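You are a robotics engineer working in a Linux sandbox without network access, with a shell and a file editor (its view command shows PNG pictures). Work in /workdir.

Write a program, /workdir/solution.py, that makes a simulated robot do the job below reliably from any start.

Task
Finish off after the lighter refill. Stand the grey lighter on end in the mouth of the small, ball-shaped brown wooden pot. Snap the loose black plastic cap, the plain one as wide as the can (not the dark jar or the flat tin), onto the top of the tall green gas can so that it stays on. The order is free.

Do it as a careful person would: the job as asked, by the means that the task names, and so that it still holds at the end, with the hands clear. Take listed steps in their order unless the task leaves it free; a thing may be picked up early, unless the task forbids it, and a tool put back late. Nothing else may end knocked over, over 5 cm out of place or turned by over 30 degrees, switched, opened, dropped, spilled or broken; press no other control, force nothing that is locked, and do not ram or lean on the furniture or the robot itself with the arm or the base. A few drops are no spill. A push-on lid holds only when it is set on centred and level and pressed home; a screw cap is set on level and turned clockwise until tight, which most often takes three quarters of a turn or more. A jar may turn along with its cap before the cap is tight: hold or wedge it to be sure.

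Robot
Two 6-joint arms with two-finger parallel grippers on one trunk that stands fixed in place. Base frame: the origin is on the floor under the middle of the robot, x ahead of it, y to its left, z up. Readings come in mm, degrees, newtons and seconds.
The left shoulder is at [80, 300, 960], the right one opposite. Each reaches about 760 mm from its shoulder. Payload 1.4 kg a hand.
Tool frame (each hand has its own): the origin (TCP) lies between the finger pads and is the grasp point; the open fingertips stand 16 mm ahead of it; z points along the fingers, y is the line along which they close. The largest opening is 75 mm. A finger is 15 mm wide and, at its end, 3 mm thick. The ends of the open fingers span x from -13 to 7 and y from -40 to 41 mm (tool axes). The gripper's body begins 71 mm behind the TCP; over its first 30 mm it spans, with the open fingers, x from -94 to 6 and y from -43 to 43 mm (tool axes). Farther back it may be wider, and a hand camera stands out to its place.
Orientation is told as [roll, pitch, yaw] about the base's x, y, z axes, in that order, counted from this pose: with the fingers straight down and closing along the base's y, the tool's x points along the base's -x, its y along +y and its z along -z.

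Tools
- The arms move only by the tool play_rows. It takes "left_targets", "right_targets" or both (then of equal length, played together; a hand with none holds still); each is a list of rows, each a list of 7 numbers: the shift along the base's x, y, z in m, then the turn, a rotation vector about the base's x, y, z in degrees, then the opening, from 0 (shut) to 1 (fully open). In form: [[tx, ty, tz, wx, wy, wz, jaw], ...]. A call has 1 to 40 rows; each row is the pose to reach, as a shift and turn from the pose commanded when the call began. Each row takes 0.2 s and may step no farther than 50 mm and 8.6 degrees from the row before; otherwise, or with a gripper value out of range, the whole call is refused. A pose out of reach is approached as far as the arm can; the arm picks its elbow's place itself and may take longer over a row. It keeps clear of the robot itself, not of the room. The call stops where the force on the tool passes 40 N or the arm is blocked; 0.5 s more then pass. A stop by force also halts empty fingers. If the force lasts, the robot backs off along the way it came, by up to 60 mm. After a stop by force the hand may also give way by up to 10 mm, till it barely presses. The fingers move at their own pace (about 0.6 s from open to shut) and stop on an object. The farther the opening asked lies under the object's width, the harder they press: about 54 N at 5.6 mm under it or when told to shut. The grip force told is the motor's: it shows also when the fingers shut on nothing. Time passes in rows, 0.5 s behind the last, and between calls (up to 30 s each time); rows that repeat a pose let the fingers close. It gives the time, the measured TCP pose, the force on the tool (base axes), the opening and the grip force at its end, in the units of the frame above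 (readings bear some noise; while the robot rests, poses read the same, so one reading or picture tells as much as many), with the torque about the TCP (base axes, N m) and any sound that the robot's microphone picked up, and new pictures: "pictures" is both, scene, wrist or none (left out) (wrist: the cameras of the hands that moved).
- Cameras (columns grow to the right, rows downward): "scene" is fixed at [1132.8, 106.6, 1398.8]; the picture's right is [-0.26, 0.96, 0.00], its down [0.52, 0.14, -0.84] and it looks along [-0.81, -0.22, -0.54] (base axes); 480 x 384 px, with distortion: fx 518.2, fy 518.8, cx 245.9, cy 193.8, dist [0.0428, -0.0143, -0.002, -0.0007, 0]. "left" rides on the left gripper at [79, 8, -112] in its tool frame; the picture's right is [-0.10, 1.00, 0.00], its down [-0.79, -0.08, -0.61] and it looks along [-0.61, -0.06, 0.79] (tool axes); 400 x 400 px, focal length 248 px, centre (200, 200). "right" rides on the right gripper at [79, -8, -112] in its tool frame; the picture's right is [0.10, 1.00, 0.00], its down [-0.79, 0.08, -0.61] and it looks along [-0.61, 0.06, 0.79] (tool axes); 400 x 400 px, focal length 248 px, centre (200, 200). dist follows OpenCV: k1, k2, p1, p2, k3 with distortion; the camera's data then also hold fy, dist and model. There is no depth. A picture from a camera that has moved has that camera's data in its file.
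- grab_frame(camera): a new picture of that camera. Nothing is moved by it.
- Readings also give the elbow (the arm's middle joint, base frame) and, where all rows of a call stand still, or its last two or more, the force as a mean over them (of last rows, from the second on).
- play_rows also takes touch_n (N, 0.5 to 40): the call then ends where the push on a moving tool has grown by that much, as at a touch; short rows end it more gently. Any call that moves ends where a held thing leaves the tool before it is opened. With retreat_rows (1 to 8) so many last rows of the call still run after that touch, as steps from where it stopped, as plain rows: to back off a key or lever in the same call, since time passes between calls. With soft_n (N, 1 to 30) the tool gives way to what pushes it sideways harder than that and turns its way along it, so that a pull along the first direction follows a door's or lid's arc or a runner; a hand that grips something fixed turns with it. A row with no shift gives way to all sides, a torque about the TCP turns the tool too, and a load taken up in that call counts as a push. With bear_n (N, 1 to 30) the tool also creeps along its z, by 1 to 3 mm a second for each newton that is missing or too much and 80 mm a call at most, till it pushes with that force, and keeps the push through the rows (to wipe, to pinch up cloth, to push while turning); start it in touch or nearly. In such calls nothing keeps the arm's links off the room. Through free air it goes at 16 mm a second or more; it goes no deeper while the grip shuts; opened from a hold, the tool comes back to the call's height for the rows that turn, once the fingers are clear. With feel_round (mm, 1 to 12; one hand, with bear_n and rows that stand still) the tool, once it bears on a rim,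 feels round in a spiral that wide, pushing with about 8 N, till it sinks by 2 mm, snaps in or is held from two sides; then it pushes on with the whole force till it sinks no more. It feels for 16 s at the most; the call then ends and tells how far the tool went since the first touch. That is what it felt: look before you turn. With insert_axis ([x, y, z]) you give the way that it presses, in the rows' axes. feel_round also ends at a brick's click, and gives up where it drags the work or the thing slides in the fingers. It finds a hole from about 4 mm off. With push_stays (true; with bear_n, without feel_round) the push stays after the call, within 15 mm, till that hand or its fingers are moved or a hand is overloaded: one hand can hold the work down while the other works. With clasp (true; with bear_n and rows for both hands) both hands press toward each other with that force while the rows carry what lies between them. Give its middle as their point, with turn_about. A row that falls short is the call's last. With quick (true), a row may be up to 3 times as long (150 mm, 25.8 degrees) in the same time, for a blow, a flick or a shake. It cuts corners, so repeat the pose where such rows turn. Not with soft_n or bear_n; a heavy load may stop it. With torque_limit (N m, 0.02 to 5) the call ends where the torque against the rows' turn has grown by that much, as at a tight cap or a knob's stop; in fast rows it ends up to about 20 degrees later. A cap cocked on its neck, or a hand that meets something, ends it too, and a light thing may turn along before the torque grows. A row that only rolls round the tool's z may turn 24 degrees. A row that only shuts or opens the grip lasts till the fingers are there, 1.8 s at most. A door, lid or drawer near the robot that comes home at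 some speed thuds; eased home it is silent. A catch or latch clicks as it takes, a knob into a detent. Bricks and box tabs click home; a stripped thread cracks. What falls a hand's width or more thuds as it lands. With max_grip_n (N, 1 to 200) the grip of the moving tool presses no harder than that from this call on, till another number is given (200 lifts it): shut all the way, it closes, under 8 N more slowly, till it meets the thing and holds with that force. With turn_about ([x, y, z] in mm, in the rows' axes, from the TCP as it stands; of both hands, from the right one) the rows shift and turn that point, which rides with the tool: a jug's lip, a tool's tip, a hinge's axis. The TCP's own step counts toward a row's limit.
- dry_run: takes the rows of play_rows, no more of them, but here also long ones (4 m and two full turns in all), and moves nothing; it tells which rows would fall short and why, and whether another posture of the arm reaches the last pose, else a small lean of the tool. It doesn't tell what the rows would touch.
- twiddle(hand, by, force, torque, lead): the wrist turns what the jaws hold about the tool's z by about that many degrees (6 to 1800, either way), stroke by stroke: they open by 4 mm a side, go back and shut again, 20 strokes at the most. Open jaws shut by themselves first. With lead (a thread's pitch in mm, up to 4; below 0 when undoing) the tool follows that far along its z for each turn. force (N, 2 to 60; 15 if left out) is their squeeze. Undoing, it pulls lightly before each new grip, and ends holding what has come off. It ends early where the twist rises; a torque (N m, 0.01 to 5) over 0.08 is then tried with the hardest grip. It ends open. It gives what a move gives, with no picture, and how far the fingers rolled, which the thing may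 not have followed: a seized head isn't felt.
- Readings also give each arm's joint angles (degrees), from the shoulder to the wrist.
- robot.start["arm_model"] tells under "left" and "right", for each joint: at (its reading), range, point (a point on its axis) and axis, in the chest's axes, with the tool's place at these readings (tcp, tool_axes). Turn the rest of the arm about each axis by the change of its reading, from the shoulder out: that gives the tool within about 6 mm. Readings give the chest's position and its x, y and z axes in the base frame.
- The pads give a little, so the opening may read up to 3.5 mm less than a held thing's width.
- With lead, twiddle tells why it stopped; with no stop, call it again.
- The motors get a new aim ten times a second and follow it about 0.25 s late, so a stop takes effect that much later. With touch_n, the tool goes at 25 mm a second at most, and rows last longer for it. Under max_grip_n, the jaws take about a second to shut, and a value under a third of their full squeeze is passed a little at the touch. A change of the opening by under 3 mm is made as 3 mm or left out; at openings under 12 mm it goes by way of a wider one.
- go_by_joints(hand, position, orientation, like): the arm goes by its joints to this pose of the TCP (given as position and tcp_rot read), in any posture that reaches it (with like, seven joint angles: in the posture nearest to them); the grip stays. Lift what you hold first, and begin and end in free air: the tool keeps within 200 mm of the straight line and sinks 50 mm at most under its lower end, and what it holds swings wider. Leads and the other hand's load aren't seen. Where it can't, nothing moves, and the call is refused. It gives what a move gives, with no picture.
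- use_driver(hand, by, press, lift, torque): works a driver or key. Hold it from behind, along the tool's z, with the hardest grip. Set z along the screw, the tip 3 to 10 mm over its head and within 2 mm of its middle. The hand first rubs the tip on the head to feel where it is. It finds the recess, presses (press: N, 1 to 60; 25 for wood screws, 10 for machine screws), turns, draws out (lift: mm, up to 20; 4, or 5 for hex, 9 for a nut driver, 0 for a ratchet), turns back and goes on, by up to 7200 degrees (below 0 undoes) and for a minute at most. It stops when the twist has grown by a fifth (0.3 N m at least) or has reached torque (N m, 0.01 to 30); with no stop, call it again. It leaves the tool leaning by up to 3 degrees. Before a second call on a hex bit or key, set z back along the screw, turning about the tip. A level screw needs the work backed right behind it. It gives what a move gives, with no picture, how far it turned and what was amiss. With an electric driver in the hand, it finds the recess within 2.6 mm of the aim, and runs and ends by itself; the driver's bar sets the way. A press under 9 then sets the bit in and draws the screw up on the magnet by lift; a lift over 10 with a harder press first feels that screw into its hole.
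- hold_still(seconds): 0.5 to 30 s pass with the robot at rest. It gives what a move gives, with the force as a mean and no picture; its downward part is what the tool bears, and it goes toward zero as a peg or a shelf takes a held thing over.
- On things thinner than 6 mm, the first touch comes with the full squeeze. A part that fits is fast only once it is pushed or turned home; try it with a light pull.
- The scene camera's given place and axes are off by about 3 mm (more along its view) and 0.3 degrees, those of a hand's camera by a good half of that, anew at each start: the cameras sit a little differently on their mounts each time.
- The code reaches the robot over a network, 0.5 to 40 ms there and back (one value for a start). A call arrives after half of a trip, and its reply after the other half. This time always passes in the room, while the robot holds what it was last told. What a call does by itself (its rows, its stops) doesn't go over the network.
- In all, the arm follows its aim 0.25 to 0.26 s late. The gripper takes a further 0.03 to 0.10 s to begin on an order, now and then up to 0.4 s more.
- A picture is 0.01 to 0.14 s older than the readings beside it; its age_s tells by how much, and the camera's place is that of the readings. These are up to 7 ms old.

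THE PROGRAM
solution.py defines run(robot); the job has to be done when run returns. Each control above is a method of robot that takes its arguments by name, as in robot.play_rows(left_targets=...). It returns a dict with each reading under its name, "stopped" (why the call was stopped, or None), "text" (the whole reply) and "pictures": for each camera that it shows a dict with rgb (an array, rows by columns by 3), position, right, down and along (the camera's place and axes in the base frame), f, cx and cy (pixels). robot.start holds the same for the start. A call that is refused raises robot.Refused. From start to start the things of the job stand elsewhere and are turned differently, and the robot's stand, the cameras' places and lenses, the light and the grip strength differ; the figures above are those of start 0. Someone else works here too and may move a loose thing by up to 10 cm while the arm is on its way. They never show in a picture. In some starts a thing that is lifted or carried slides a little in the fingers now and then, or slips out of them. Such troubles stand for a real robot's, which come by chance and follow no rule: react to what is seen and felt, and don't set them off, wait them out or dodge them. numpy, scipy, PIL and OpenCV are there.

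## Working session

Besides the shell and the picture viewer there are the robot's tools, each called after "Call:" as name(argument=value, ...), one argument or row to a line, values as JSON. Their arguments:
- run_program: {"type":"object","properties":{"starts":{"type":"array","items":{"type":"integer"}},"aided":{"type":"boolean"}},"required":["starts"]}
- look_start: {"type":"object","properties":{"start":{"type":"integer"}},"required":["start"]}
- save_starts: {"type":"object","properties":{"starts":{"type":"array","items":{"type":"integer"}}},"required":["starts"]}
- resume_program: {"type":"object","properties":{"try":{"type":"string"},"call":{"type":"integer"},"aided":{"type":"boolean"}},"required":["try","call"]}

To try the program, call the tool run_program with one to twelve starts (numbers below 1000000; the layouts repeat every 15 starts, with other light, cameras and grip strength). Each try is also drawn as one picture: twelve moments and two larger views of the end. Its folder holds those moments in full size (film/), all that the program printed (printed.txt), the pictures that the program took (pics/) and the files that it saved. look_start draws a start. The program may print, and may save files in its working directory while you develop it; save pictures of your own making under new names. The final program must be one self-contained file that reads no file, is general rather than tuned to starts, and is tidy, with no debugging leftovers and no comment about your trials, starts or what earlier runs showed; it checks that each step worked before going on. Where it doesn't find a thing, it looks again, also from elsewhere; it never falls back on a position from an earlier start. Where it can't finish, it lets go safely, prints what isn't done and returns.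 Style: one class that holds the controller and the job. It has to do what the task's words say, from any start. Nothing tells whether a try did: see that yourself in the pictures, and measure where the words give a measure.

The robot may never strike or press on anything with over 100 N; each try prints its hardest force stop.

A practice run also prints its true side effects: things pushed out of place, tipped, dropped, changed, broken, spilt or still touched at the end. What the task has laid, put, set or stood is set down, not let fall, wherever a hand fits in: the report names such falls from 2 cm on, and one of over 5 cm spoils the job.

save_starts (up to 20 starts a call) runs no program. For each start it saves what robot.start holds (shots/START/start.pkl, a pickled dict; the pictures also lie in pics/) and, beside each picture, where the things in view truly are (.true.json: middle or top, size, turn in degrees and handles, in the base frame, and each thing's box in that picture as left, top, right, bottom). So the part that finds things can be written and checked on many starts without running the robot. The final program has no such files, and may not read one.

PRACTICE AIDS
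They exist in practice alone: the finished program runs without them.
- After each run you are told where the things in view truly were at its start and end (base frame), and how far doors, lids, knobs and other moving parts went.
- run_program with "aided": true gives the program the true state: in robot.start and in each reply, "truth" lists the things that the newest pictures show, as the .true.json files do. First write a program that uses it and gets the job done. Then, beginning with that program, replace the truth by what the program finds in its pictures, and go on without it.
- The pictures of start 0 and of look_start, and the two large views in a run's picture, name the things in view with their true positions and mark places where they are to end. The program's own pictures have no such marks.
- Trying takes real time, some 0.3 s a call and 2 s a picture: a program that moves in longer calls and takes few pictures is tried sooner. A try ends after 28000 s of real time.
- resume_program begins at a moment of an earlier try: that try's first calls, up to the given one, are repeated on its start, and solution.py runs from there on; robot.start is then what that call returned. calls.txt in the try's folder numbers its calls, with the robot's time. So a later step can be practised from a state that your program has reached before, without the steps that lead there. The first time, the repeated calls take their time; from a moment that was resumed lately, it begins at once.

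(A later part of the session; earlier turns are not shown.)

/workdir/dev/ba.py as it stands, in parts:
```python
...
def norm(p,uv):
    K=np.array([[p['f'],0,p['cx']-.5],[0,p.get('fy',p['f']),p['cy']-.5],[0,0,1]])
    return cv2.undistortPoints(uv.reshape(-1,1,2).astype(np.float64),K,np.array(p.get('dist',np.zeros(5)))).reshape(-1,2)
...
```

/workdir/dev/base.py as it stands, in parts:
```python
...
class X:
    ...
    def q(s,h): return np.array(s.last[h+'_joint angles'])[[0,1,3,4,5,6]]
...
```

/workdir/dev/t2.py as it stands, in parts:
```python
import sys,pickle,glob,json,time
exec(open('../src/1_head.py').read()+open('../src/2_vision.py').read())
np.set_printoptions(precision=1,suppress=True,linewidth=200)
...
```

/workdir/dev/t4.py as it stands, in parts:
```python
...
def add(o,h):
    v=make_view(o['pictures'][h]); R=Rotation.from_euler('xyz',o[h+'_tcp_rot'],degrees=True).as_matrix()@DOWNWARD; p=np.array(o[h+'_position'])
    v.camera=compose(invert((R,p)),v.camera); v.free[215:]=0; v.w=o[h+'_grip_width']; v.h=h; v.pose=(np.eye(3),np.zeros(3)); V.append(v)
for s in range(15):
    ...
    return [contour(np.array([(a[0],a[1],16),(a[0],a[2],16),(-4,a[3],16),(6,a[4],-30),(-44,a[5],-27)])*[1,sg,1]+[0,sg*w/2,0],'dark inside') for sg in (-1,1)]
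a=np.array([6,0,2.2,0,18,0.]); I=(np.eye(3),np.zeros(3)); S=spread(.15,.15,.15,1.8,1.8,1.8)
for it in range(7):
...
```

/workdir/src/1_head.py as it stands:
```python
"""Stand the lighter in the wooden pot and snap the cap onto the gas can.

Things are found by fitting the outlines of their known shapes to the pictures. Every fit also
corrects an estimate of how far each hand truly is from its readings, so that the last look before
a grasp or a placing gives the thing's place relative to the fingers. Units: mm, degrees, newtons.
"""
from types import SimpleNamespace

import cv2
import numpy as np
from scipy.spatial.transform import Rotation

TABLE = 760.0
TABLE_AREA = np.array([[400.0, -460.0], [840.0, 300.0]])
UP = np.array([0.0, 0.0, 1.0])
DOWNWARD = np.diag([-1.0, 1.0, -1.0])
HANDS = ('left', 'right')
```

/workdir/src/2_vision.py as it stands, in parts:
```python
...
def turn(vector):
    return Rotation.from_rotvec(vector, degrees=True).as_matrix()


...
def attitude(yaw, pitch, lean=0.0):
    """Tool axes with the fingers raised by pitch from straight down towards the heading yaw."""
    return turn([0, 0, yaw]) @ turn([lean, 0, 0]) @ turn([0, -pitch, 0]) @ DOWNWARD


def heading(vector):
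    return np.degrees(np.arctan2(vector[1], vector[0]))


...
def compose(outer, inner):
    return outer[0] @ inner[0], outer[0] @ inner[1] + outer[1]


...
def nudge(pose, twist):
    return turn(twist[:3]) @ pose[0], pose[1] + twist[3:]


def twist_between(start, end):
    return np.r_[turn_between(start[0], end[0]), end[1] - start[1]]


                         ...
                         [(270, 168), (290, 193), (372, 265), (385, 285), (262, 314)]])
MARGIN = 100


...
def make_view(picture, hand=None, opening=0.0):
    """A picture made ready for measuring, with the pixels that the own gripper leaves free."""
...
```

View /workdir/v/a.png

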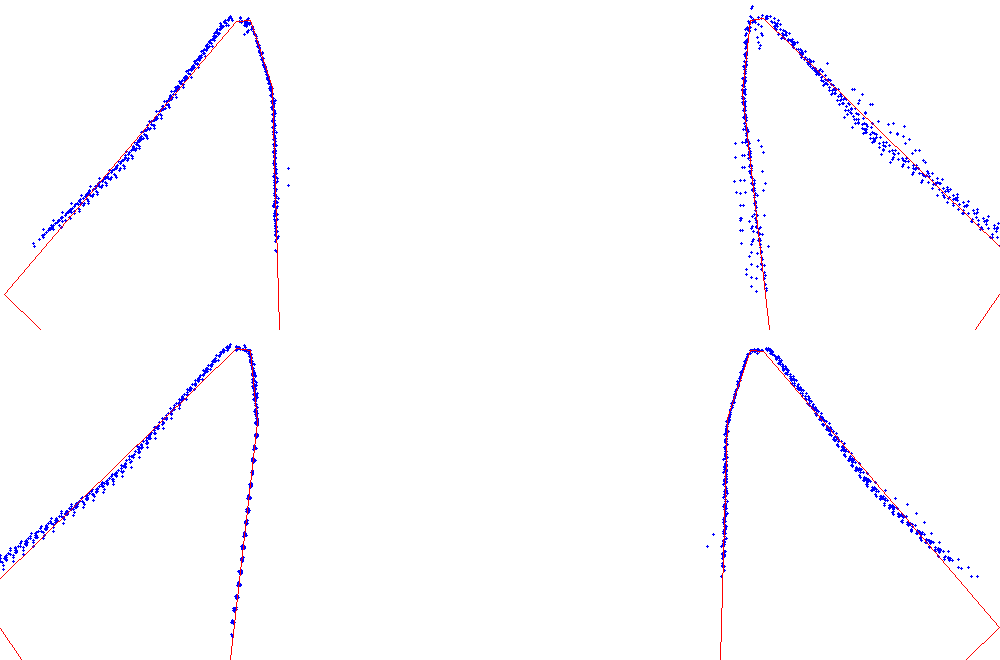

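```bash
cd /workdir/dev && sed -i 's/v.free\[215:\]=0/v.free[192:]=0/; s/a=np.array(\[6,0,2.2,0,18,0.\])/a=np.array([6,0,2.6,0,12,0.])/' t4.py && python t4.py | tail -18
```

```text
[5.99, 0.04, 2.66, -0.12, 11.42, -1.14] [-0. -0.  0.] [0.61, 0.82, 0.95]
[6.0, 0.06, 2.65, -0.12, 11.43, -1.13] [-0. -0.  0.] [0.61, 0.82, 0.95]
[[ 2.2 -0.3 -0.5  8.8  1.3  0.  -1.3 -0.7  9.7  0.8]
 [-1.8 -0.5 -1.3  8.2  1.2 -0.7 -2.5  2.9  9.6  2.2]
 [ 3.2  0.9 -0.1  6.6  1.9  1.1  1.   0.8  9.6  0.9]
 [ 1.2  0.6 -1.2  9.2  1.   1.8 -0.8  1.6  9.5  1.5]
 [ 2.   2.2  1.3  8.   1.8  2.5  2.6 -0.1  9.3  2. ]
 [ 2.2 -1.5  0.2  9.2  1.5 -0.3  1.3  1.  10.   0.9]
 [ 0.3 -0.5 -0.5  9.3  0.6 -0.3 -0.6  0.5  9.8  0.5]
 [-2.2  3.2 -0.8  8.1  2.2 -2.6 -1.  -2.9 10.   2.2]
 [-1.8 -2.9 -3.   8.2  2.5  2.2 -0.8 -1.1  9.8  1.4]
 [-0.4  1.6 -0.2  7.7  0.9  0.7  0.9 -1.4  9.7  1. ]
 [ 0.4  0.2 -1.9  9.4  1.1 -0.8  0.4  1.9  9.7  1.2]
 [-1.8 -1.3  0.1  8.6  1.2 -2.9 -0.5  3.7  9.8  2.6]
 [-0.8 -0.5 -0.3  9.2  0.6 -2.4 -0.5  0.3  9.9  1.4]
 [-0.1 -0.2 -1.2  9.7  0.7 -0.1  0.9  1.9  9.5  1.2]
 [-0.8 -0.4  0.5  6.1  0.6 -0.4  0.   1.4  9.6  0.8]]
[0.1 0.1 0.1 0.2 0.1 0.5]
```

```bash
cd /workdir/src && python - <<'E'
s=open('2_vision.py').read()
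s=s.replace("MARGIN = 100\n","""FINGERTIP = np.array([(6, 0, 16), (6, 2.65, 16), (-4, -0.1, 16), (6, 11.4, -30), (-44, -1.1, -27)])
MARGIN = 100
""")
open('2_vision.py','w').write(s)
E
cat > 3_arm.py <<'E'


# Kinematics

JOINTS = [0, 1, 3, 4, 5, 6]
STIFFNESS = np.array([80.0, 80.0, 80.0, 10.0, 10.0, 10.0])
PLAY = np.array([0.3, 0.75, 0.45, 0.4, 0.3, 0.15])


def make_arm(start, hand):
    model, chest = start['arm_model'][hand], np.array(start['chest position'])
    axes = np.array(model['axis'])[JOINTS]
    return SimpleNamespace(
        home=np.array(model['at'])[JOINTS], limits=np.array(model['range'])[JOINTS].T,
        points=np.array(model['point'])[JOINTS] + chest, axes=axes / np.linalg.norm(axes, axis=1, keepdims=True),
        tool=(Rotation.from_matrix(np.array(model['tool_axes']).T).as_matrix(), np.array(model['tcp']) + chest))


def forward(arm, joints):
    """The tool's pose, and its twist for each degree of each joint."""
    pose, points, axes = (np.eye(3), np.zeros(3)), [], []
    for point, axis, swing in zip(arm.points, arm.axes, turn(arm.axes * (joints - arm.home)[:, None])):
        points.append(pose[0] @ point + pose[1])
        axes.append(pose[0] @ axis)
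        pose = compose(pose, (swing, point - swing @ point))
    pose = compose(pose, arm.tool)
    return pose, np.c_[axes, np.radians(np.cross(axes, pose[1] - np.array(points)))].T


def inverse(arm, pose, joints, margin=1.5):
    """The joint angles nearest the given ones for a pose, and by how much they miss it."""
    scale = np.array([3.0, 3.0, 3.0, 1.0, 1.0, 1.0])
    for _ in range(40):
        reached, jacobian = forward(arm, joints)
        miss, jacobian = twist_between(reached, pose) * scale, jacobian * scale[:, None]
        step = np.linalg.solve(jacobian.T @ jacobian + 0.02 * np.eye(6), jacobian.T @ miss)
        moved = np.clip(joints + step / max(1, abs(step).max() / 20), arm.limits[0] + margin, arm.limits[1] - margin)
        if abs(moved - joints).max() < 0.003:
            break
        joints = moved
    return joints, np.linalg.norm(miss)

E
cd ../dev && cat > m1.py <<'E'

import pickle
def run(robot):
    o=robot.start; h='right'; arm=make_arm(o,h); lag=np.zeros(6); D=[]; rng=np.random.default_rng(1)
    rd=lambda o:(Rotation.from_euler('xyz',o[h+'_tcp_rot'],degrees=True).as_matrix()@DOWNWARD,np.array(o[h+'_position']))
    jq=lambda o:np.array(o[h+'_joint angles'])[JOINTS]
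    def go(goal,hold=0):
        nonlocal o,lag
        q0=q=jq(o); here=forward(arm,q)[0]; tw=twist_between(rd(o),goal); base=forward(arm,q+lag)[0]; l0=lag
        n=int(max(np.linalg.norm(tw[:3])/5,np.linalg.norm(tw[3:])/22))+1; rows=[]
        for i in range(n):
            q1,m=inverse(arm,nudge(here,tw*(i+1)/n),q); lag=np.clip(lag+15*(q1-q),-PLAY,PLAY); q=q1
            t=twist_between(base,forward(arm,q+lag)[0]); rows.append([*(t[3:]/1000),*t[:3],1.])
        o=robot.play_rows(right_targets=rows+rows[-1:]*hold)
        dc=q+lag-q0-l0; dr=jq(o)-q0; D.append((q0,q-q0,l0,dc,dr,twist_between(goal,rd(o))))
        lag=np.clip(l0+dc-dr,-PLAY,PLAY)
        return D[-1][-1]
    E=[]
    for c,a in (([480,-230,930],(10,45)),([560,-230,900],(10,64)),([450,-270,880],(75,-22))):
        go((attitude(*a),np.array(c,float)))
        for k in range(6):
            g=(attitude(*(a+rng.normal(size=2)*1.5)),c+rng.normal(size=3)*[6,6,10])
            E.append([np.linalg.norm(go(g)[3:]) for i in range(4)])
    print(np.round(np.percentile(E,[50,90,100],axis=0),1).tolist())
    pickle.dump(D,open('D.pkl','wb'))
E
cat ../src/1_head.py ../src/2_vision.py ../src/3_arm.py m1.py > ../solution.py; python -c "
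import pickle;print(pickle.load(open('../shots/0/start.pkl','rb'))['right_joint angles'],pickle.load(open('../shots/0/start.pkl','rb'))['arm_model']['right']['range'])"
```

```text
[0.3, 26.9, 0.0, 93.5, 59.5, 89.6, -0.3] [[-148.0, 173.0], [-88.0, 118.0], [0.0, 0.0], [2.0, 175.0], [-88.0, 88.0], [2.0, 178.0], [-118.0, 118.0]]
```

Call:
run_program(
  starts=[0,1,2,3,5,13],
  aided=true,
)

```text
start 0: the program ran to its end; ended at 62 s after 75 calls; force stops 0; side effects: none; picture: runs/011_start0/film.png
truly, at the start (base frame, mm): pocket lighter middle [528.0, 45.0, 768.0], turned -85.0 degrees; small wooden pot middle [569.0, -249.0, 784.0], turned 132.0 degrees; butane can middle [549.0, 113.0, 857.0], turned -75.0 degrees; square file middle [483.0, 267.0, 763.0], turned -65.0 degrees; mechanical pencil middle [549.0, 219.0, 764.0], turned -48.0 degrees; steel micro spatula middle [515.0, 155.0, 762.0], turned 6.0 degrees; stubby screwdriver middle [612.0, 221.0, 770.0], turned 14.0 degrees; ballpoint pen middle [616.0, 215.0, 765.0], turned -94.0 degrees; thick filling nozzle middle [500.0, 78.0, 767.0], turned 0.0 degrees; clipper lever middle [654.0, 291.0, 767.0], turned to -0.0 degrees (shut 0.0, open 360.0); nail clipper middle [655.0, 293.0, 765.0], turned -109.0 degrees; chewing gum pack middle [667.0, 234.0, 764.0], turned -39.0 degrees; splitter lead middle [630.0, 142.0, 764.0]; splitter socket middle [602.0, 97.0, 765.0], turned 82.0 degrees; splitter lead middle [638.0, 138.0, 764.0]; paper tissue strip middle [530.0, 26.0, 761.0], its own corners [[477.0, -143.0, 760.0], [573.0, -143.0, 760.0], [595.0, 195.0, 771.0], [491.0, 179.0, 763.0]], 100% lying open
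truly, at the end (base frame, mm): pocket lighter middle [528.0, 45.0, 768.0], turned -85.0 degrees; small wooden pot middle [569.0, -249.0, 784.0], turned 132.0 degrees; butane can middle [549.0, 113.0, 857.0], turned -75.0 degrees; square file middle [483.0, 267.0, 763.0], turned -65.0 degrees; mechanical pencil middle [549.0, 219.0, 764.0], turned -48.0 degrees; steel micro spatula middle [515.0, 155.0, 762.0], turned 6.0 degrees; stubby screwdriver middle [612.0, 221.0, 770.0], turned 14.0 degrees; ballpoint pen middle [616.0, 215.0, 765.0], turned -94.0 degrees; thick filling nozzle middle [500.0, 78.0, 767.0], turned 0.0 degrees; clipper lever middle [654.0, 291.0, 767.0], turned to -0.0 degrees (shut 0.0, open 360.0); nail clipper middle [655.0, 293.0, 765.0], turned -109.0 degrees; chewing gum pack middle [667.0, 234.0, 764.0], turned -39.0 degrees; splitter lead middle [630.0, 142.0, 764.0]; splitter socket middle [602.0, 97.0, 765.0], turned 82.0 degrees; splitter lead middle [638.0, 138.0, 764.0]; push pin middle [538.0, 3.0, 765.0], turned 76.0 degrees
truly, parts that move: clipper lever turns from 0 (shut) to 360 (open) degrees: -0 at the start, -0 to -0 on the way, -0 at the end; torch button slides from 0 (shut) to 2 (open) mm: -0 at the start, -0 to -0 on the way, -0 at the end
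[[1.8, 1.6, 1.2, 1.4], [2.7, 3.4, 2.3, 2.6], [3.0, 4.1, 4.0, 3.4]]

start 1: the program ran to its end; ended at 62 s after 75 calls; force stops 0; side effects: none; picture: runs/011_start1/film.png
truly, at the start (base frame, mm): pocket lighter middle [478.0, 45.0, 768.0], turned -85.0 degrees; small wooden pot middle [586.0, -285.0, 784.0], turned -130.0 degrees; butane can middle [499.0, 113.0, 857.0], turned -75.0 degrees; square file middle [433.0, 267.0, 763.0], turned -65.0 degrees; mechanical pencil middle [499.0, 219.0, 764.0], turned -48.0 degrees; steel micro spatula middle [465.0, 155.0, 762.0], turned 6.0 degrees; stubby screwdriver middle [562.0, 221.0, 770.0], turned 14.0 degrees; ballpoint pen middle [566.0, 215.0, 765.0], turned -94.0 degrees; clipper lever middle [604.0, 291.0, 767.0], turned to -0.0 degrees (shut 0.0, open 360.0); nail clipper middle [605.0, 293.0, 765.0], turned -109.0 degrees; brass spacer middle [618.0, 331.0, 764.0], turned 16.0 degrees; thick filling nozzle middle [450.0, 78.0, 767.0], turned 0.0 degrees; chewing gum pack middle [617.0, 234.0, 764.0], turned -39.0 degrees; splitter lead middle [580.0, 142.0, 764.0]; splitter lead middle [588.0, 138.0, 764.0]; splitter socket middle [552.0, 97.0, 765.0], turned 82.0 degrees
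truly, at the end (base frame, mm): pocket lighter middle [478.0, 45.0, 768.0], turned -85.0 degrees; small wooden pot middle [586.0, -285.0, 784.0], turned -130.0 degrees; butane can middle [499.0, 113.0, 857.0], turned -75.0 degrees; square file middle [433.0, 267.0, 763.0], turned -65.0 degrees; mechanical pencil middle [499.0, 219.0, 764.0], turned -48.0 degrees; steel micro spatula middle [465.0, 155.0, 762.0], turned 6.0 degrees; stubby screwdriver middle [562.0, 221.0, 770.0], turned 14.0 degrees; ballpoint pen middle [566.0, 215.0, 765.0], turned -94.0 degrees; clipper lever middle [604.0, 291.0, 767.0], turned to -0.0 degrees (shut 0.0, open 360.0); nail clipper middle [605.0, 293.0, 765.0], turned -109.0 degrees; brass spacer middle [618.0, 331.0, 764.0], turned 16.0 degrees; thick filling nozzle middle [450.0, 78.0, 767.0], turned 0.0 degrees; chewing gum pack middle [617.0, 234.0, 764.0], turned -39.0 degrees; splitter lead middle [580.0, 142.0, 764.0]; splitter lead middle [588.0, 138.0, 764.0]; splitter socket middle [552.0, 97.0, 765.0], turned 82.0 degrees
truly, parts that move: clipper lever turns from 0 (shut) to 360 (open) degrees: -0 at the start, -0 to -0 on the way, -0 at the end; torch button slides from 0 (shut) to 2 (open) mm: -0 at the start, -0 to -0 on the way, -0 at the end
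[[2.1, 1.9, 2.2, 1.7], [3.2, 3.5, 4.1, 2.9], [3.5, 4.5, 4.9, 3.3]]

start 2: the program ran to its end; ended at 62 s after 75 calls; force stops 0; side effects: none; picture: runs/011_start2/film.png
truly, at the start (base frame, mm): pocket lighter middle [478.0, -5.0, 768.0], turned -85.0 degrees; small wooden pot middle [581.0, -265.0, 784.0], turned 71.0 degrees; butane can middle [499.0, 63.0, 857.0], turned -75.0 degrees; square file middle [433.0, 217.0, 763.0], turned -65.0 degrees; mechanical pencil middle [499.0, 169.0, 764.0], turned -48.0 degrees; steel micro spatula middle [465.0, 105.0, 762.0], turned 6.0 degrees; push pin middle [488.0, -47.0, 765.0], turned 76.0 degrees; stubby screwdriver middle [562.0, 171.0, 770.0], turned 14.0 degrees; can cap middle [600.0, -100.0, 778.0], turned 0.0 degrees; ballpoint pen middle [566.0, 165.0, 765.0], turned -94.0 degrees; paper tissue strip middle [480.0, -24.0, 761.0], its own corners [[427.0, -193.0, 760.0], [523.0, -193.0, 760.0], [545.0, 145.0, 771.0], [441.0, 129.0, 763.0]], 100% lying open; clipper lever middle [604.0, 241.0, 767.0], turned to -0.0 degrees (shut 0.0, open 360.0); thick filling nozzle middle [450.0, 28.0, 767.0], turned 0.0 degrees; nail clipper middle [605.0, 243.0, 765.0], turned -109.0 degrees; brass spacer middle [618.0, 281.0, 764.0], turned 16.0 degrees; chewing gum pack middle [617.0, 184.0, 764.0], turned -39.0 degrees
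truly, at the end (base frame, mm): pocket lighter middle [478.0, -5.0, 768.0], turned -85.0 degrees; small wooden pot middle [581.0, -265.0, 784.0], turned 71.0 degrees; butane can middle [499.0, 63.0, 857.0], turned -75.0 degrees; square file middle [433.0, 217.0, 763.0], turned -65.0 degrees; can cap middle [600.0, -100.0, 778.0], turned 0.0 degrees; mechanical pencil middle [499.0, 169.0, 764.0], turned -48.0 degrees; paper tissue strip middle [480.0, -24.0, 761.0], its own corners [[427.0, -193.0, 760.0], [523.0, -193.0, 760.0], [545.0, 145.0, 771.0], [441.0, 129.0, 763.0]], 100% lying open; steel micro spatula middle [465.0, 105.0, 762.0], turned 6.0 degrees; stubby screwdriver middle [562.0, 171.0, 770.0], turned 14.0 degrees; wrapped plaster middle [569.0, -10.0, 760.0], its own corners [[546.0, -51.0, 760.0], [611.0, 9.0, 760.0], [611.0, 9.0, 760.0], [531.0, -27.0, 761.0]], 100% lying open; thick filling nozzle middle [450.0, 28.0, 767.0], turned 0.0 degrees; ballpoint pen middle [566.0, 165.0, 765.0], turned -94.0 degrees; torch tail cap middle [665.0, -33.0, 872.0], turned -90.0 degrees; clipper lever middle [604.0, 241.0, 767.0], turned to -0.0 degrees (shut 0.0, open 360.0); pocket torch middle [665.0, -33.0, 812.0], turned -90.0 degrees; nail clipper middle [605.0, 243.0, 765.0], turned -109.0 degrees
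truly, parts that move: clipper lever turns from 0 (shut) to 360 (open) degrees: -0 at the start, -0 to -0 on the way, -0 at the end; torch button slides from 0 (shut) to 2 (open) mm: -0 at the start, -0 to -0 on the way, -0 at the end
[[2.4, 1.9, 1.9, 2.1], [4.0, 3.3, 2.7, 2.8], [4.9, 6.1, 4.5, 3.6]]

start 3: the program ran to its end; ended at 63 s after 75 calls; force stops 0; side effects: none; picture: runs/011_start3/film.png
truly, at the start (base frame, mm): pocket lighter middle [478.0, 45.0, 768.0], turned -85.0 degrees; small wooden pot middle [635.0, -175.0, 784.0], turned -178.0 degrees; butane can middle [499.0, 113.0, 857.0], turned -75.0 degrees; square file middle [433.0, 267.0, 763.0], turned -65.0 degrees; mechanical pencil middle [499.0, 219.0, 764.0], turned -48.0 degrees; steel micro spatula middle [465.0, 155.0, 762.0], turned 6.0 degrees; stubby screwdriver middle [562.0, 221.0, 770.0], turned 14.0 degrees; ballpoint pen middle [566.0, 215.0, 765.0], turned -94.0 degrees; clipper lever middle [604.0, 291.0, 767.0], turned to -0.0 degrees (shut 0.0, open 360.0); nail clipper middle [605.0, 293.0, 765.0], turned -109.0 degrees; brass spacer middle [618.0, 331.0, 764.0], turned 16.0 degrees; thick filling nozzle middle [450.0, 78.0, 767.0], turned 0.0 degrees; chewing gum pack middle [617.0, 234.0, 764.0], turned -39.0 degrees; splitter lead middle [580.0, 142.0, 764.0]; splitter lead middle [588.0, 138.0, 764.0]; splitter socket middle [552.0, 97.0, 765.0], turned 82.0 degrees
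truly, at the end (base frame, mm): pocket lighter middle [478.0, 45.0, 768.0], turned -85.0 degrees; small wooden pot middle [635.0, -175.0, 784.0], turned -178.0 degrees; butane can middle [499.0, 113.0, 857.0], turned -75.0 degrees; square file middle [433.0, 267.0, 763.0], turned -65.0 degrees; mechanical pencil middle [499.0, 219.0, 764.0], turned -48.0 degrees; steel micro spatula middle [465.0, 155.0, 762.0], turned 6.0 degrees; stubby screwdriver middle [562.0, 221.0, 770.0], turned 14.0 degrees; ballpoint pen middle [566.0, 215.0, 765.0], turned -94.0 degrees; clipper lever middle [604.0, 291.0, 767.0], turned to -0.0 degrees (shut 0.0, open 360.0); nail clipper middle [605.0, 293.0, 765.0], turned -109.0 degrees; brass spacer middle [618.0, 331.0, 764.0], turned 16.0 degrees; thick filling nozzle middle [450.0, 78.0, 767.0], turned 0.0 degrees; chewing gum pack middle [617.0, 234.0, 764.0], turned -39.0 degrees; splitter lead middle [580.0, 142.0, 764.0]; splitter lead middle [588.0, 138.0, 764.0]; splitter socket middle [552.0, 97.0, 765.0], turned 82.0 degrees
truly, parts that move: clipper lever turns from 0 (shut) to 360 (open) degrees: -0 at the start, -0 to -0 on the way, -0 at the end
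[[2.0, 2.1, 2.2, 1.8], [4.1, 3.0, 4.0, 2.7], [4.6, 6.5, 7.7, 3.4]]

start 5: the program ran to its end; ended at 62 s after 75 calls; force stops 0; side effects: none; picture: runs/011_start5/film.png
truly, at the start (base frame, mm): pocket lighter middle [478.0, 45.0, 768.0], turned -85.0 degrees; small wooden pot middle [723.0, -156.0, 784.0], turned -59.0 degrees; butane can middle [499.0, 113.0, 857.0], turned -75.0 degrees; square file middle [433.0, 267.0, 763.0], turned -65.0 degrees; mechanical pencil middle [499.0, 219.0, 764.0], turned -48.0 degrees; steel micro spatula middle [465.0, 155.0, 762.0], turned 6.0 degrees; stubby screwdriver middle [562.0, 221.0, 770.0], turned 14.0 degrees; ballpoint pen middle [566.0, 215.0, 765.0], turned -94.0 degrees; clipper lever middle [604.0, 291.0, 767.0], turned to -0.0 degrees (shut 0.0, open 360.0); nail clipper middle [605.0, 293.0, 765.0], turned -109.0 degrees; brass spacer middle [618.0, 331.0, 764.0], turned 16.0 degrees; chewing gum pack middle [617.0, 234.0, 764.0], turned -39.0 degrees; thick filling nozzle middle [450.0, 78.0, 767.0], turned 0.0 degrees; splitter lead middle [580.0, 142.0, 764.0]; splitter lead middle [588.0, 138.0, 764.0]; splitter socket middle [552.0, 97.0, 765.0], turned 82.0 degrees
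truly, at the end (base frame, mm): pocket lighter middle [478.0, 45.0, 768.0], turned -85.0 degrees; small wooden pot middle [723.0, -156.0, 784.0], turned -59.0 degrees; butane can middle [499.0, 113.0, 857.0], turned -75.0 degrees; square file middle [433.0, 267.0, 763.0], turned -65.0 degrees; mechanical pencil middle [499.0, 219.0, 764.0], turned -48.0 degrees; steel micro spatula middle [465.0, 155.0, 762.0], turned 6.0 degrees; stubby screwdriver middle [562.0, 221.0, 770.0], turned 14.0 degrees; ballpoint pen middle [566.0, 215.0, 765.0], turned -94.0 degrees; clipper lever middle [604.0, 291.0, 767.0], turned to -0.0 degrees (shut 0.0, open 360.0); nail clipper middle [605.0, 293.0, 765.0], turned -109.0 degrees; brass spacer middle [618.0, 331.0, 764.0], turned 16.0 degrees; thick filling nozzle middle [450.0, 78.0, 767.0], turned 0.0 degrees; chewing gum pack middle [617.0, 234.0, 764.0], turned -39.0 degrees; splitter lead middle [580.0, 142.0, 764.0]; splitter lead middle [588.0, 138.0, 764.0]; can cap middle [600.0, -50.0, 778.0], turned 0.0 degrees
truly, parts that move: clipper lever turns from 0 (shut) to 360 (open) degrees: -0 at the start, -0 to -0 on the way, -0 at the end
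[[2.2, 1.9, 1.9, 1.8], [3.9, 3.4, 2.7, 3.1], [5.2, 3.8, 5.1, 3.8]]

start 13: the program ran to its end; ended at 61 s after 75 calls; force stops 0; side effects: none; picture: runs/011_start13/film.png
truly, at the start (base frame, mm): pocket lighter middle [528.0, 95.0, 768.0], turned -85.0 degrees; small wooden pot middle [636.0, -224.0, 784.0], turned 173.0 degrees; butane can middle [549.0, 163.0, 857.0], turned -75.0 degrees; square file middle [483.0, 317.0, 763.0], turned -65.0 degrees; steel micro spatula middle [515.0, 205.0, 762.0], turned 6.0 degrees; mechanical pencil middle [549.0, 269.0, 764.0], turned -48.0 degrees; stubby screwdriver middle [612.0, 271.0, 770.0], turned 14.0 degrees; thick filling nozzle middle [500.0, 128.0, 767.0], turned 0.0 degrees; ballpoint pen middle [616.0, 265.0, 765.0], turned -94.0 degrees; splitter lead middle [630.0, 192.0, 764.0]; clipper lever middle [654.0, 341.0, 767.0], turned to -0.0 degrees (shut 0.0, open 360.0); paper tissue strip middle [530.0, 76.0, 761.0], its own corners [[477.0, -93.0, 760.0], [573.0, -93.0, 760.0], [595.0, 245.0, 771.0], [491.0, 229.0, 763.0]], 100% lying open; nail clipper middle [655.0, 343.0, 765.0], turned -109.0 degrees; splitter lead middle [638.0, 188.0, 764.0]; chewing gum pack middle [667.0, 284.0, 764.0], turned -39.0 degrees; thin gold ring middle [633.0, 168.0, 762.0], turned 19.0 degrees
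truly, at the end (base frame, mm): pocket lighter middle [528.0, 95.0, 768.0], turned -85.0 degrees; small wooden pot middle [636.0, -224.0, 784.0], turned 173.0 degrees; butane can middle [549.0, 163.0, 857.0], turned -75.0 degrees; square file middle [483.0, 317.0, 763.0], turned -65.0 degrees; steel micro spatula middle [515.0, 205.0, 762.0], turned 6.0 degrees; mechanical pencil middle [549.0, 269.0, 764.0], turned -48.0 degrees; stubby screwdriver middle [612.0, 271.0, 770.0], turned 14.0 degrees; thick filling nozzle middle [500.0, 128.0, 767.0], turned 0.0 degrees; ballpoint pen middle [616.0, 265.0, 765.0], turned -94.0 degrees; splitter lead middle [630.0, 192.0, 764.0]; clipper lever middle [654.0, 341.0, 767.0], turned to -0.0 degrees (shut 0.0, open 360.0); paper tissue strip middle [530.0, 76.0, 761.0], its own corners [[477.0, -93.0, 760.0], [573.0, -93.0, 760.0], [595.0, 245.0, 771.0], [491.0, 229.0, 763.0]], 100% lying open; nail clipper middle [655.0, 343.0, 765.0], turned -109.0 degrees; splitter lead middle [638.0, 188.0, 764.0]; chewing gum pack middle [667.0, 284.0, 764.0], turned -39.0 degrees; thin gold ring middle [633.0, 168.0, 762.0], turned 19.0 degrees
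truly, parts that move: clipper lever turns from 0 (shut) to 360 (open) degrees: -0 at the start, -0 to -0 on the way, -0 at the end
[[2.2, 1.9, 1.9, 1.8], [3.9, 3.1, 2.9, 3.1], [4.4, 4.4, 3.5, 3.8]]
```

```bash
cd /workdir/dev && cat > a1.py <<'E'
import pickle,numpy as np,sys,glob
np.set_printoptions(precision=2,suppress=True,linewidth=200)
PLAY = np.array([0.3, 0.75, 0.45, 0.4, 0.3, 0.15])
A=[]
for f in sorted(glob.glob('../runs/011*/D.pkl')):
    D=np.array(pickle.load(open(f,'rb'))); A.append(D)
    big=(abs(D[:,1])>.4)&(abs(D[:,1])<6); rev=D[:,1]*D[:,2]<0
    e=(D[:,4]-D[:,1])*np.sign(D[:,1])
    print(f[8:18],'overshoot rev',np.array([np.median(e[big[:,j]&rev[:,j],j]) for j in range(6)]),'same',np.array([np.median(e[big[:,j]&~rev[:,j],j]) for j in range(6)]))
D=np.concatenate(A)
for lo,hi in ((0,.03),(.03,.08),(.08,.15),(.15,.3),(.3,.6),(.6,6)):
  for r in (0,1):
    m=(abs(D[:,1])>=lo)&(abs(D[:,1])<hi)&((D[:,1]*D[:,2]<0)==r); e=(D[:,4]-D[:,1])*np.sign(D[:,1])
    print(lo,hi,'rev' if r else 'same',np.array([e[m[:,j],j].mean() for j in range(6)]),np.array([e[m[:,j],j].std() for j in range(6)]))
for d in A[1][1:17]: print('want',d[1][:4],'lag',d[2][:4],'cmd',d[3][:4],'got',d[4][:4],d[5][3:])
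E
python a1.py
```

```text
011_start0 overshoot rev [ 0.12 -0.06 -0.03 -0.17 -0.03 -0.03] same [ 0.12  0.09  0.08  0.06  0.02 -0.23]
011_start1 overshoot rev [ 0.06 -0.04 -0.1   0.02  0.18 -0.08] same [ 0.04  0.17 -0.04  0.07 -0.13 -0.  ]
011_start1 overshoot rev [ 0.04 -0.09  0.33  0.09 -0.06 -0.02] same [-0.02  0.04 -0.11  0.19  0.04 -0.  ]
011_start2 overshoot rev [ 0.04 -0.12 -0.18  0.09 -0.11 -0.15] same [ 0.06  0.06  0.09 -0.02 -0.05 -0.14]
011_start3 overshoot rev [ 0.05 -0.02 -0.27  0.04  0.06 -0.05] same [ 0.06  0.14 -0.15 -0.03 -0.07 -0.14]
011_start5 overshoot rev [ 0.03 -0.01  0.02  0.15 -0.16 -0.17] same [-0.02  0.06 -0.   -0.09 -0.06 -0.14]
0 0.03 same [0.08 0.09 0.17 0.19 0.12 0.05] [0.07 0.12 0.28 0.19 0.09 0.1 ]
0 0.03 rev [ 0.04 -0.02 -0.04 -0.05  0.04  0.06] [0.12 0.08 0.1  0.24 0.13 0.08]
0.03 0.08 same [0.08 0.11 0.15 0.18 0.1  0.06] [0.1  0.15 0.16 0.2  0.14 0.14]
0.03 0.08 rev [0.18 0.01 0.08 0.23 0.11 0.06] [0.07 0.06 0.22 0.22 0.11 0.1 ]
0.08 0.15 same [0.06 0.09 0.1  0.18 0.04 0.01] [0.1  0.13 0.14 0.23 0.17 0.11]
0.08 0.15 rev [ 0.17  0.02  0.1   0.26  0.1  -0.  ] [0.07 0.1  0.19 0.21 0.16 0.14]
0.15 0.3 same [ 0.05  0.12  0.18  0.2   0.07 -0.03] [0.11 0.19 0.23 0.24 0.21 0.15]
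0.15 0.3 rev [ 0.08 -0.02 -0.08  0.12  0.05 -0.05] [0.07 0.13 0.12 0.25 0.14 0.14]
0.3 0.6 same [ 0.02  0.12  0.04  0.08  0.03 -0.03] [0.1  0.29 0.35 0.27 0.23 0.19]
0.3 0.6 rev [ 0.11 -0.13 -0.02  0.11 -0.02 -0.11] [0.11 0.15 0.28 0.26 0.18 0.16]
0.6 6 same [ 0.06  0.06 -0.03 -0.04 -0.05 -0.11] [0.12 0.2  0.31 0.31 0.22 0.21]
0.6 6 rev [ 0.04 -0.05 -0.03 -0.02 -0.04 -0.1 ] [0.11 0.21 0.32 0.34 0.23 0.16]
want [-1.45 -1.2  -0.2   0.1 ] lag [ 0.3  -0.75  0.4  -0.4 ] cmd [-2.05 -1.2  -1.05  0.9 ] got [-1.2 -1.4 -0.1  0. ] [-0.58  0.52  0.65]
want [-0.2   0.25 -0.23  0.15] lag [-0.3  -0.55 -0.45  0.4 ] cmd [-0.2   1.56 -0.23  0.15] got [-0.4  0.4 -0.4  0.3] [ 0.52 -1.68 -0.45]
want [ 0.18 -0.21  0.27 -0.28] lag [-0.1   0.6  -0.28  0.25] cmd [ 0.58 -1.57  0.99 -0.94] got [ 0.3 -0.3  0.1 -0.3] [0.72 2.62 1.65]
want [-0.14  0.02  0.22  0.01] lag [ 0.18 -0.66  0.45 -0.38] cmd [-0.62  0.35  0.22  0.18] got [-0.4  0.   0.6 -0.2] [-0.88 -1.18 -1.55]
want [ 1.93  2.28 -2.64  2.34] lag [-0.04 -0.32  0.07 -0.  ] cmd [ 2.27  3.34 -3.16  2.74] got [ 1.9  2.3 -2.2  2.2] [-1.79 -0.79 -2.64]
want [ 0.04 -0.03 -0.38  0.02] lag [ 0.3   0.73 -0.45  0.4 ] cmd [ 0.04 -0.41 -0.38  0.02] got [ 0.   0.  -0.8  0.7] [0.11 0.01 1.56]
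want [ 0.03  0.04  0.39 -0.52] lag [ 0.3   0.31 -0.03 -0.28] cmd [ 0.03  0.48  0.87 -0.64] got [ 0.   0.1  0.3 -0.7] [ 0.71 -0.39 -0.14]
want [ 0.04 -0.08  0.    0.19] lag [ 0.3   0.69  0.45 -0.22] cmd [ 0.04 -1.35  0.    0.81] got [0.1 0.  0.  0.6] [-1.59  0.61 -1.14]
want [-0.21 -2.03  5.18 -5.27] lag [ 0.24 -0.66  0.45 -0.01] cmd [-0.75 -2.12  5.18 -5.65] got [-0.3 -2.2  4.9 -5.1] [ 1.62 -1.12  2.52]
want [ 0.1   0.07  0.37 -0.16] lag [-0.21 -0.58  0.45 -0.4 ] cmd [ 0.61  1.1   0.37 -0.16] got [ 0.1  0.1  1.  -0.7] [-1.78  0.68 -2.88]
want [-0.05  0.02 -0.66  0.52] lag [ 0.3   0.42 -0.18  0.14] cmd [-0.65  0.35 -0.94  0.78] got [-0.2  0.3 -0.8  1. ] [-1.08 -1.52 -2.58]
want [ 0.09 -0.27  0.04 -0.39] lag [-0.15  0.47 -0.31 -0.08] cmd [ 0.54 -1.49  0.64 -0.71] got [ 0.2 -0.3  0.  -0.4] [0.12 0.88 0.62]
want [-0.97  0.68 -1.68  1.86] lag [ 0.19 -0.72  0.33 -0.39] cmd [-1.45  2.15 -2.45  2.65] got [-1.   0.8 -1.6  1.9] [-0.75 -0.81 -2.13]
want [ 0.08 -0.19 -0.1  -0.07] lag [-0.27  0.63 -0.45  0.36] cmd [ 0.65 -1.57 -0.1  -0.83] got [ 0.3 -0.2 -0.2 -0.4] [1.85 1.69 2.47]
want [-0.22  0.06  0.22  0.27] lag [ 0.08 -0.74 -0.35 -0.07] cmd [-0.61  0.88  1.01  0.74] got [-0.3  0.1  0.3  0.3] [-0.55 -0.81 -0.83]
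want [ 0.1   0.04 -0.21  0.11] lag [-0.22  0.04  0.37  0.37] cmd [ 0.62  0.58 -1.03  0.14] got [ 0.3  0.2 -0.3  0.5] [-1.25  0.99 -1.63]
```

```bash
cd /workdir/dev
cat > r2.py <<'E'
from t2 import *
exec(open('../src/3_arm.py').read())
st=pickle.load(open('../shots/0/start.pkl','rb')); A={h:make_arm(st,h) for h in HANDS}
def ok(h,p,*a):
    arm=A[h]; q=arm.home.copy(); q[0]=heading(np.array(p)-arm.points[0]); q,m=inverse(arm,(attitude(*a),np.array(p,float)),q,3); return m<1,q
t0=time.time()
print('regrasp pitch -23 and lay-down 48: feasible yaw ranges')
for x in (450,475,500,525,550,575):
    print(x,[(y,[a for a in range(-120,121,15) if ok('right',(x,y,778),a,-23)[0] and ok('right',(x,y,778),a,48)[0]]) for y in (-380,-300,-220,-140)])
print(time.time()-t0)
lay=set()
for s in range(15):
    t=json.load(open(glob.glob(f'../shots/{s}/pics/*scene.true.json')[0])); t=t['things'] if isinstance(t,dict) else t
    T={x['name']:x['centre'][:2] for x in t}; print(s,T['butane can'],T['small wooden pot'],end='; '); lay.add(tuple(T['butane can']))
print()
for c in sorted(lay):
    for h in HANDS:
        az=lambda p:heading(np.r_[p,0]-A[h].points[0]); k=np.array(c)+[101,-163]
        print(c,h,'place',[p for p in range(10,70,4) if ok(h,(*c,985),az(c),p)[0]],'pick',[p for p in range(10,60,4) if ok(h,(*k,788),az(k),p)[0]],'press',min([p for p in range(0,70,2) if ok(h,(*c,1005),az(c),p)[0]],default=None))
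# lamp
P=[]
for s,u in ((2,(418,132)),(4,(440,62)),(5,(385,22)),(1,(443,52))):
    v=make_view(pickle.load(open(f'../shots/{s}/start.pkl','rb'))['pictures']['scene']); d=v.camera[0]@np.r_[(np.array(u)-v.centre)/v.focal,1]; d/=np.linalg.norm(d); P.append((v.camera[1]+([0,50,0] if s==2 else 0),d))
M=[np.eye(3)-np.outer(d,d) for c,d in P]; print('lamp',np.linalg.solve(sum(M),sum(m@c for m,(c,d) in zip(M,P))))
E
python r2.py
```

```text
regrasp pitch -23 and lay-down 48: feasible yaw ranges
450 [(-380, [-105, -90, -75, -60, -45, 30, 45, 60, 75]), (-300, [-90, -75, -60, -45, -30, 30, 45, 60, 75, 90]), (-220, [-75, -60, -45, -30, 45, 60, 75, 90, 105]), (-140, [-60, -45, -30, 75, 90, 105])]
475 [(-380, [-105, -90, -75, -60, 45, 60, 75]), (-300, [-90, -75, -60, -45, 45, 60, 75, 90]), (-220, [-75, -60, -45, 60, 75, 90, 105]), (-140, [-60, -45, 90, 105])]
500 [(-380, [-105, -90, -75, 60, 75]), (-300, [-90, -75, -60, 60, 75, 90]), (-220, [-75, -60, 75, 90, 105]), (-140, [-75, -60, 90, 105])]
525 [(-380, [-105, -90, 75]), (-300, [-90, -75, 75, 90]), (-220, [-75, 90, 105]), (-140, [-60, 105])]
550 [(-380, [-90, 75]), (-300, [-90, 90]), (-220, [-75, 90]), (-140, [])]
575 [(-380, []), (-300, []), (-220, []), (-140, [])]
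4.453677415847778
0 [549.0, 113.0] [569.0, -249.0]; 1 [499.0, 113.0] [586.0, -285.0]; 2 [499.0, 63.0] [581.0, -265.0]; 3 [499.0, 113.0] [635.0, -175.0]; 4 [499.0, 113.0] [501.0, -195.0]; 5 [499.0, 113.0] [723.0, -156.0]; 6 [499.0, 113.0] [681.0, -198.0]; 7 [499.0, 113.0] [647.0, -277.0]; 8 [499.0, 113.0] [653.0, -243.0]; 9 [499.0, 113.0] [572.0, -202.0]; 10 [499.0, 163.0] [570.0, -241.0]; 11 [499.0, 113.0] [546.0, -257.0]; 12 [499.0, 113.0] [710.0, -154.0]; 13 [549.0, 163.0] [636.0, -224.0]; 14 [499.0, 63.0] [590.0, -236.0]; 
(499.0, 63.0) left place [22, 26, 30, 34, 38, 42, 46, 50, 54, 58, 62, 66] pick [46, 50, 54, 58] press 22
(499.0, 63.0) right place [34, 38, 42, 46, 50, 54, 58, 62, 66] pick [22, 26, 30, 34, 38, 42, 46, 50, 54, 58] press 36
(499.0, 113.0) left place [18, 22, 26, 30, 34, 38, 42, 46, 50, 54, 58, 62, 66] pick [38, 42, 46, 50, 54, 58] press 20
(499.0, 113.0) right place [42, 46, 50, 54, 58, 62, 66] pick [26, 30, 34, 38, 42, 46, 50, 54, 58] press 44
(499.0, 163.0) left place [14, 18, 22, 26, 30, 34, 38, 42, 46, 50, 54, 58, 62, 66] pick [34, 38, 42, 46, 50, 54, 58] press 16
(499.0, 163.0) right place [50, 54, 58, 62, 66] pick [34, 38, 42, 46, 50, 54, 58] press 50
(549.0, 113.0) left place [26, 30, 34, 38, 42, 46, 50, 54, 58, 62, 66] pick [50, 54, 58] press 28
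(549.0, 113.0) right place [50, 54, 58, 62, 66] pick [38, 42, 46, 50, 54, 58] press 52
(549.0, 163.0) left place [22, 26, 30, 34, 38, 42, 46, 50, 54, 58, 62, 66] pick [42, 46, 50, 54, 58] press 24
(549.0, 163.0) right place [58, 62, 66] pick [42, 46, 50, 54, 58] press 58
lamp [ 608.6  310.5 1213.6]
```

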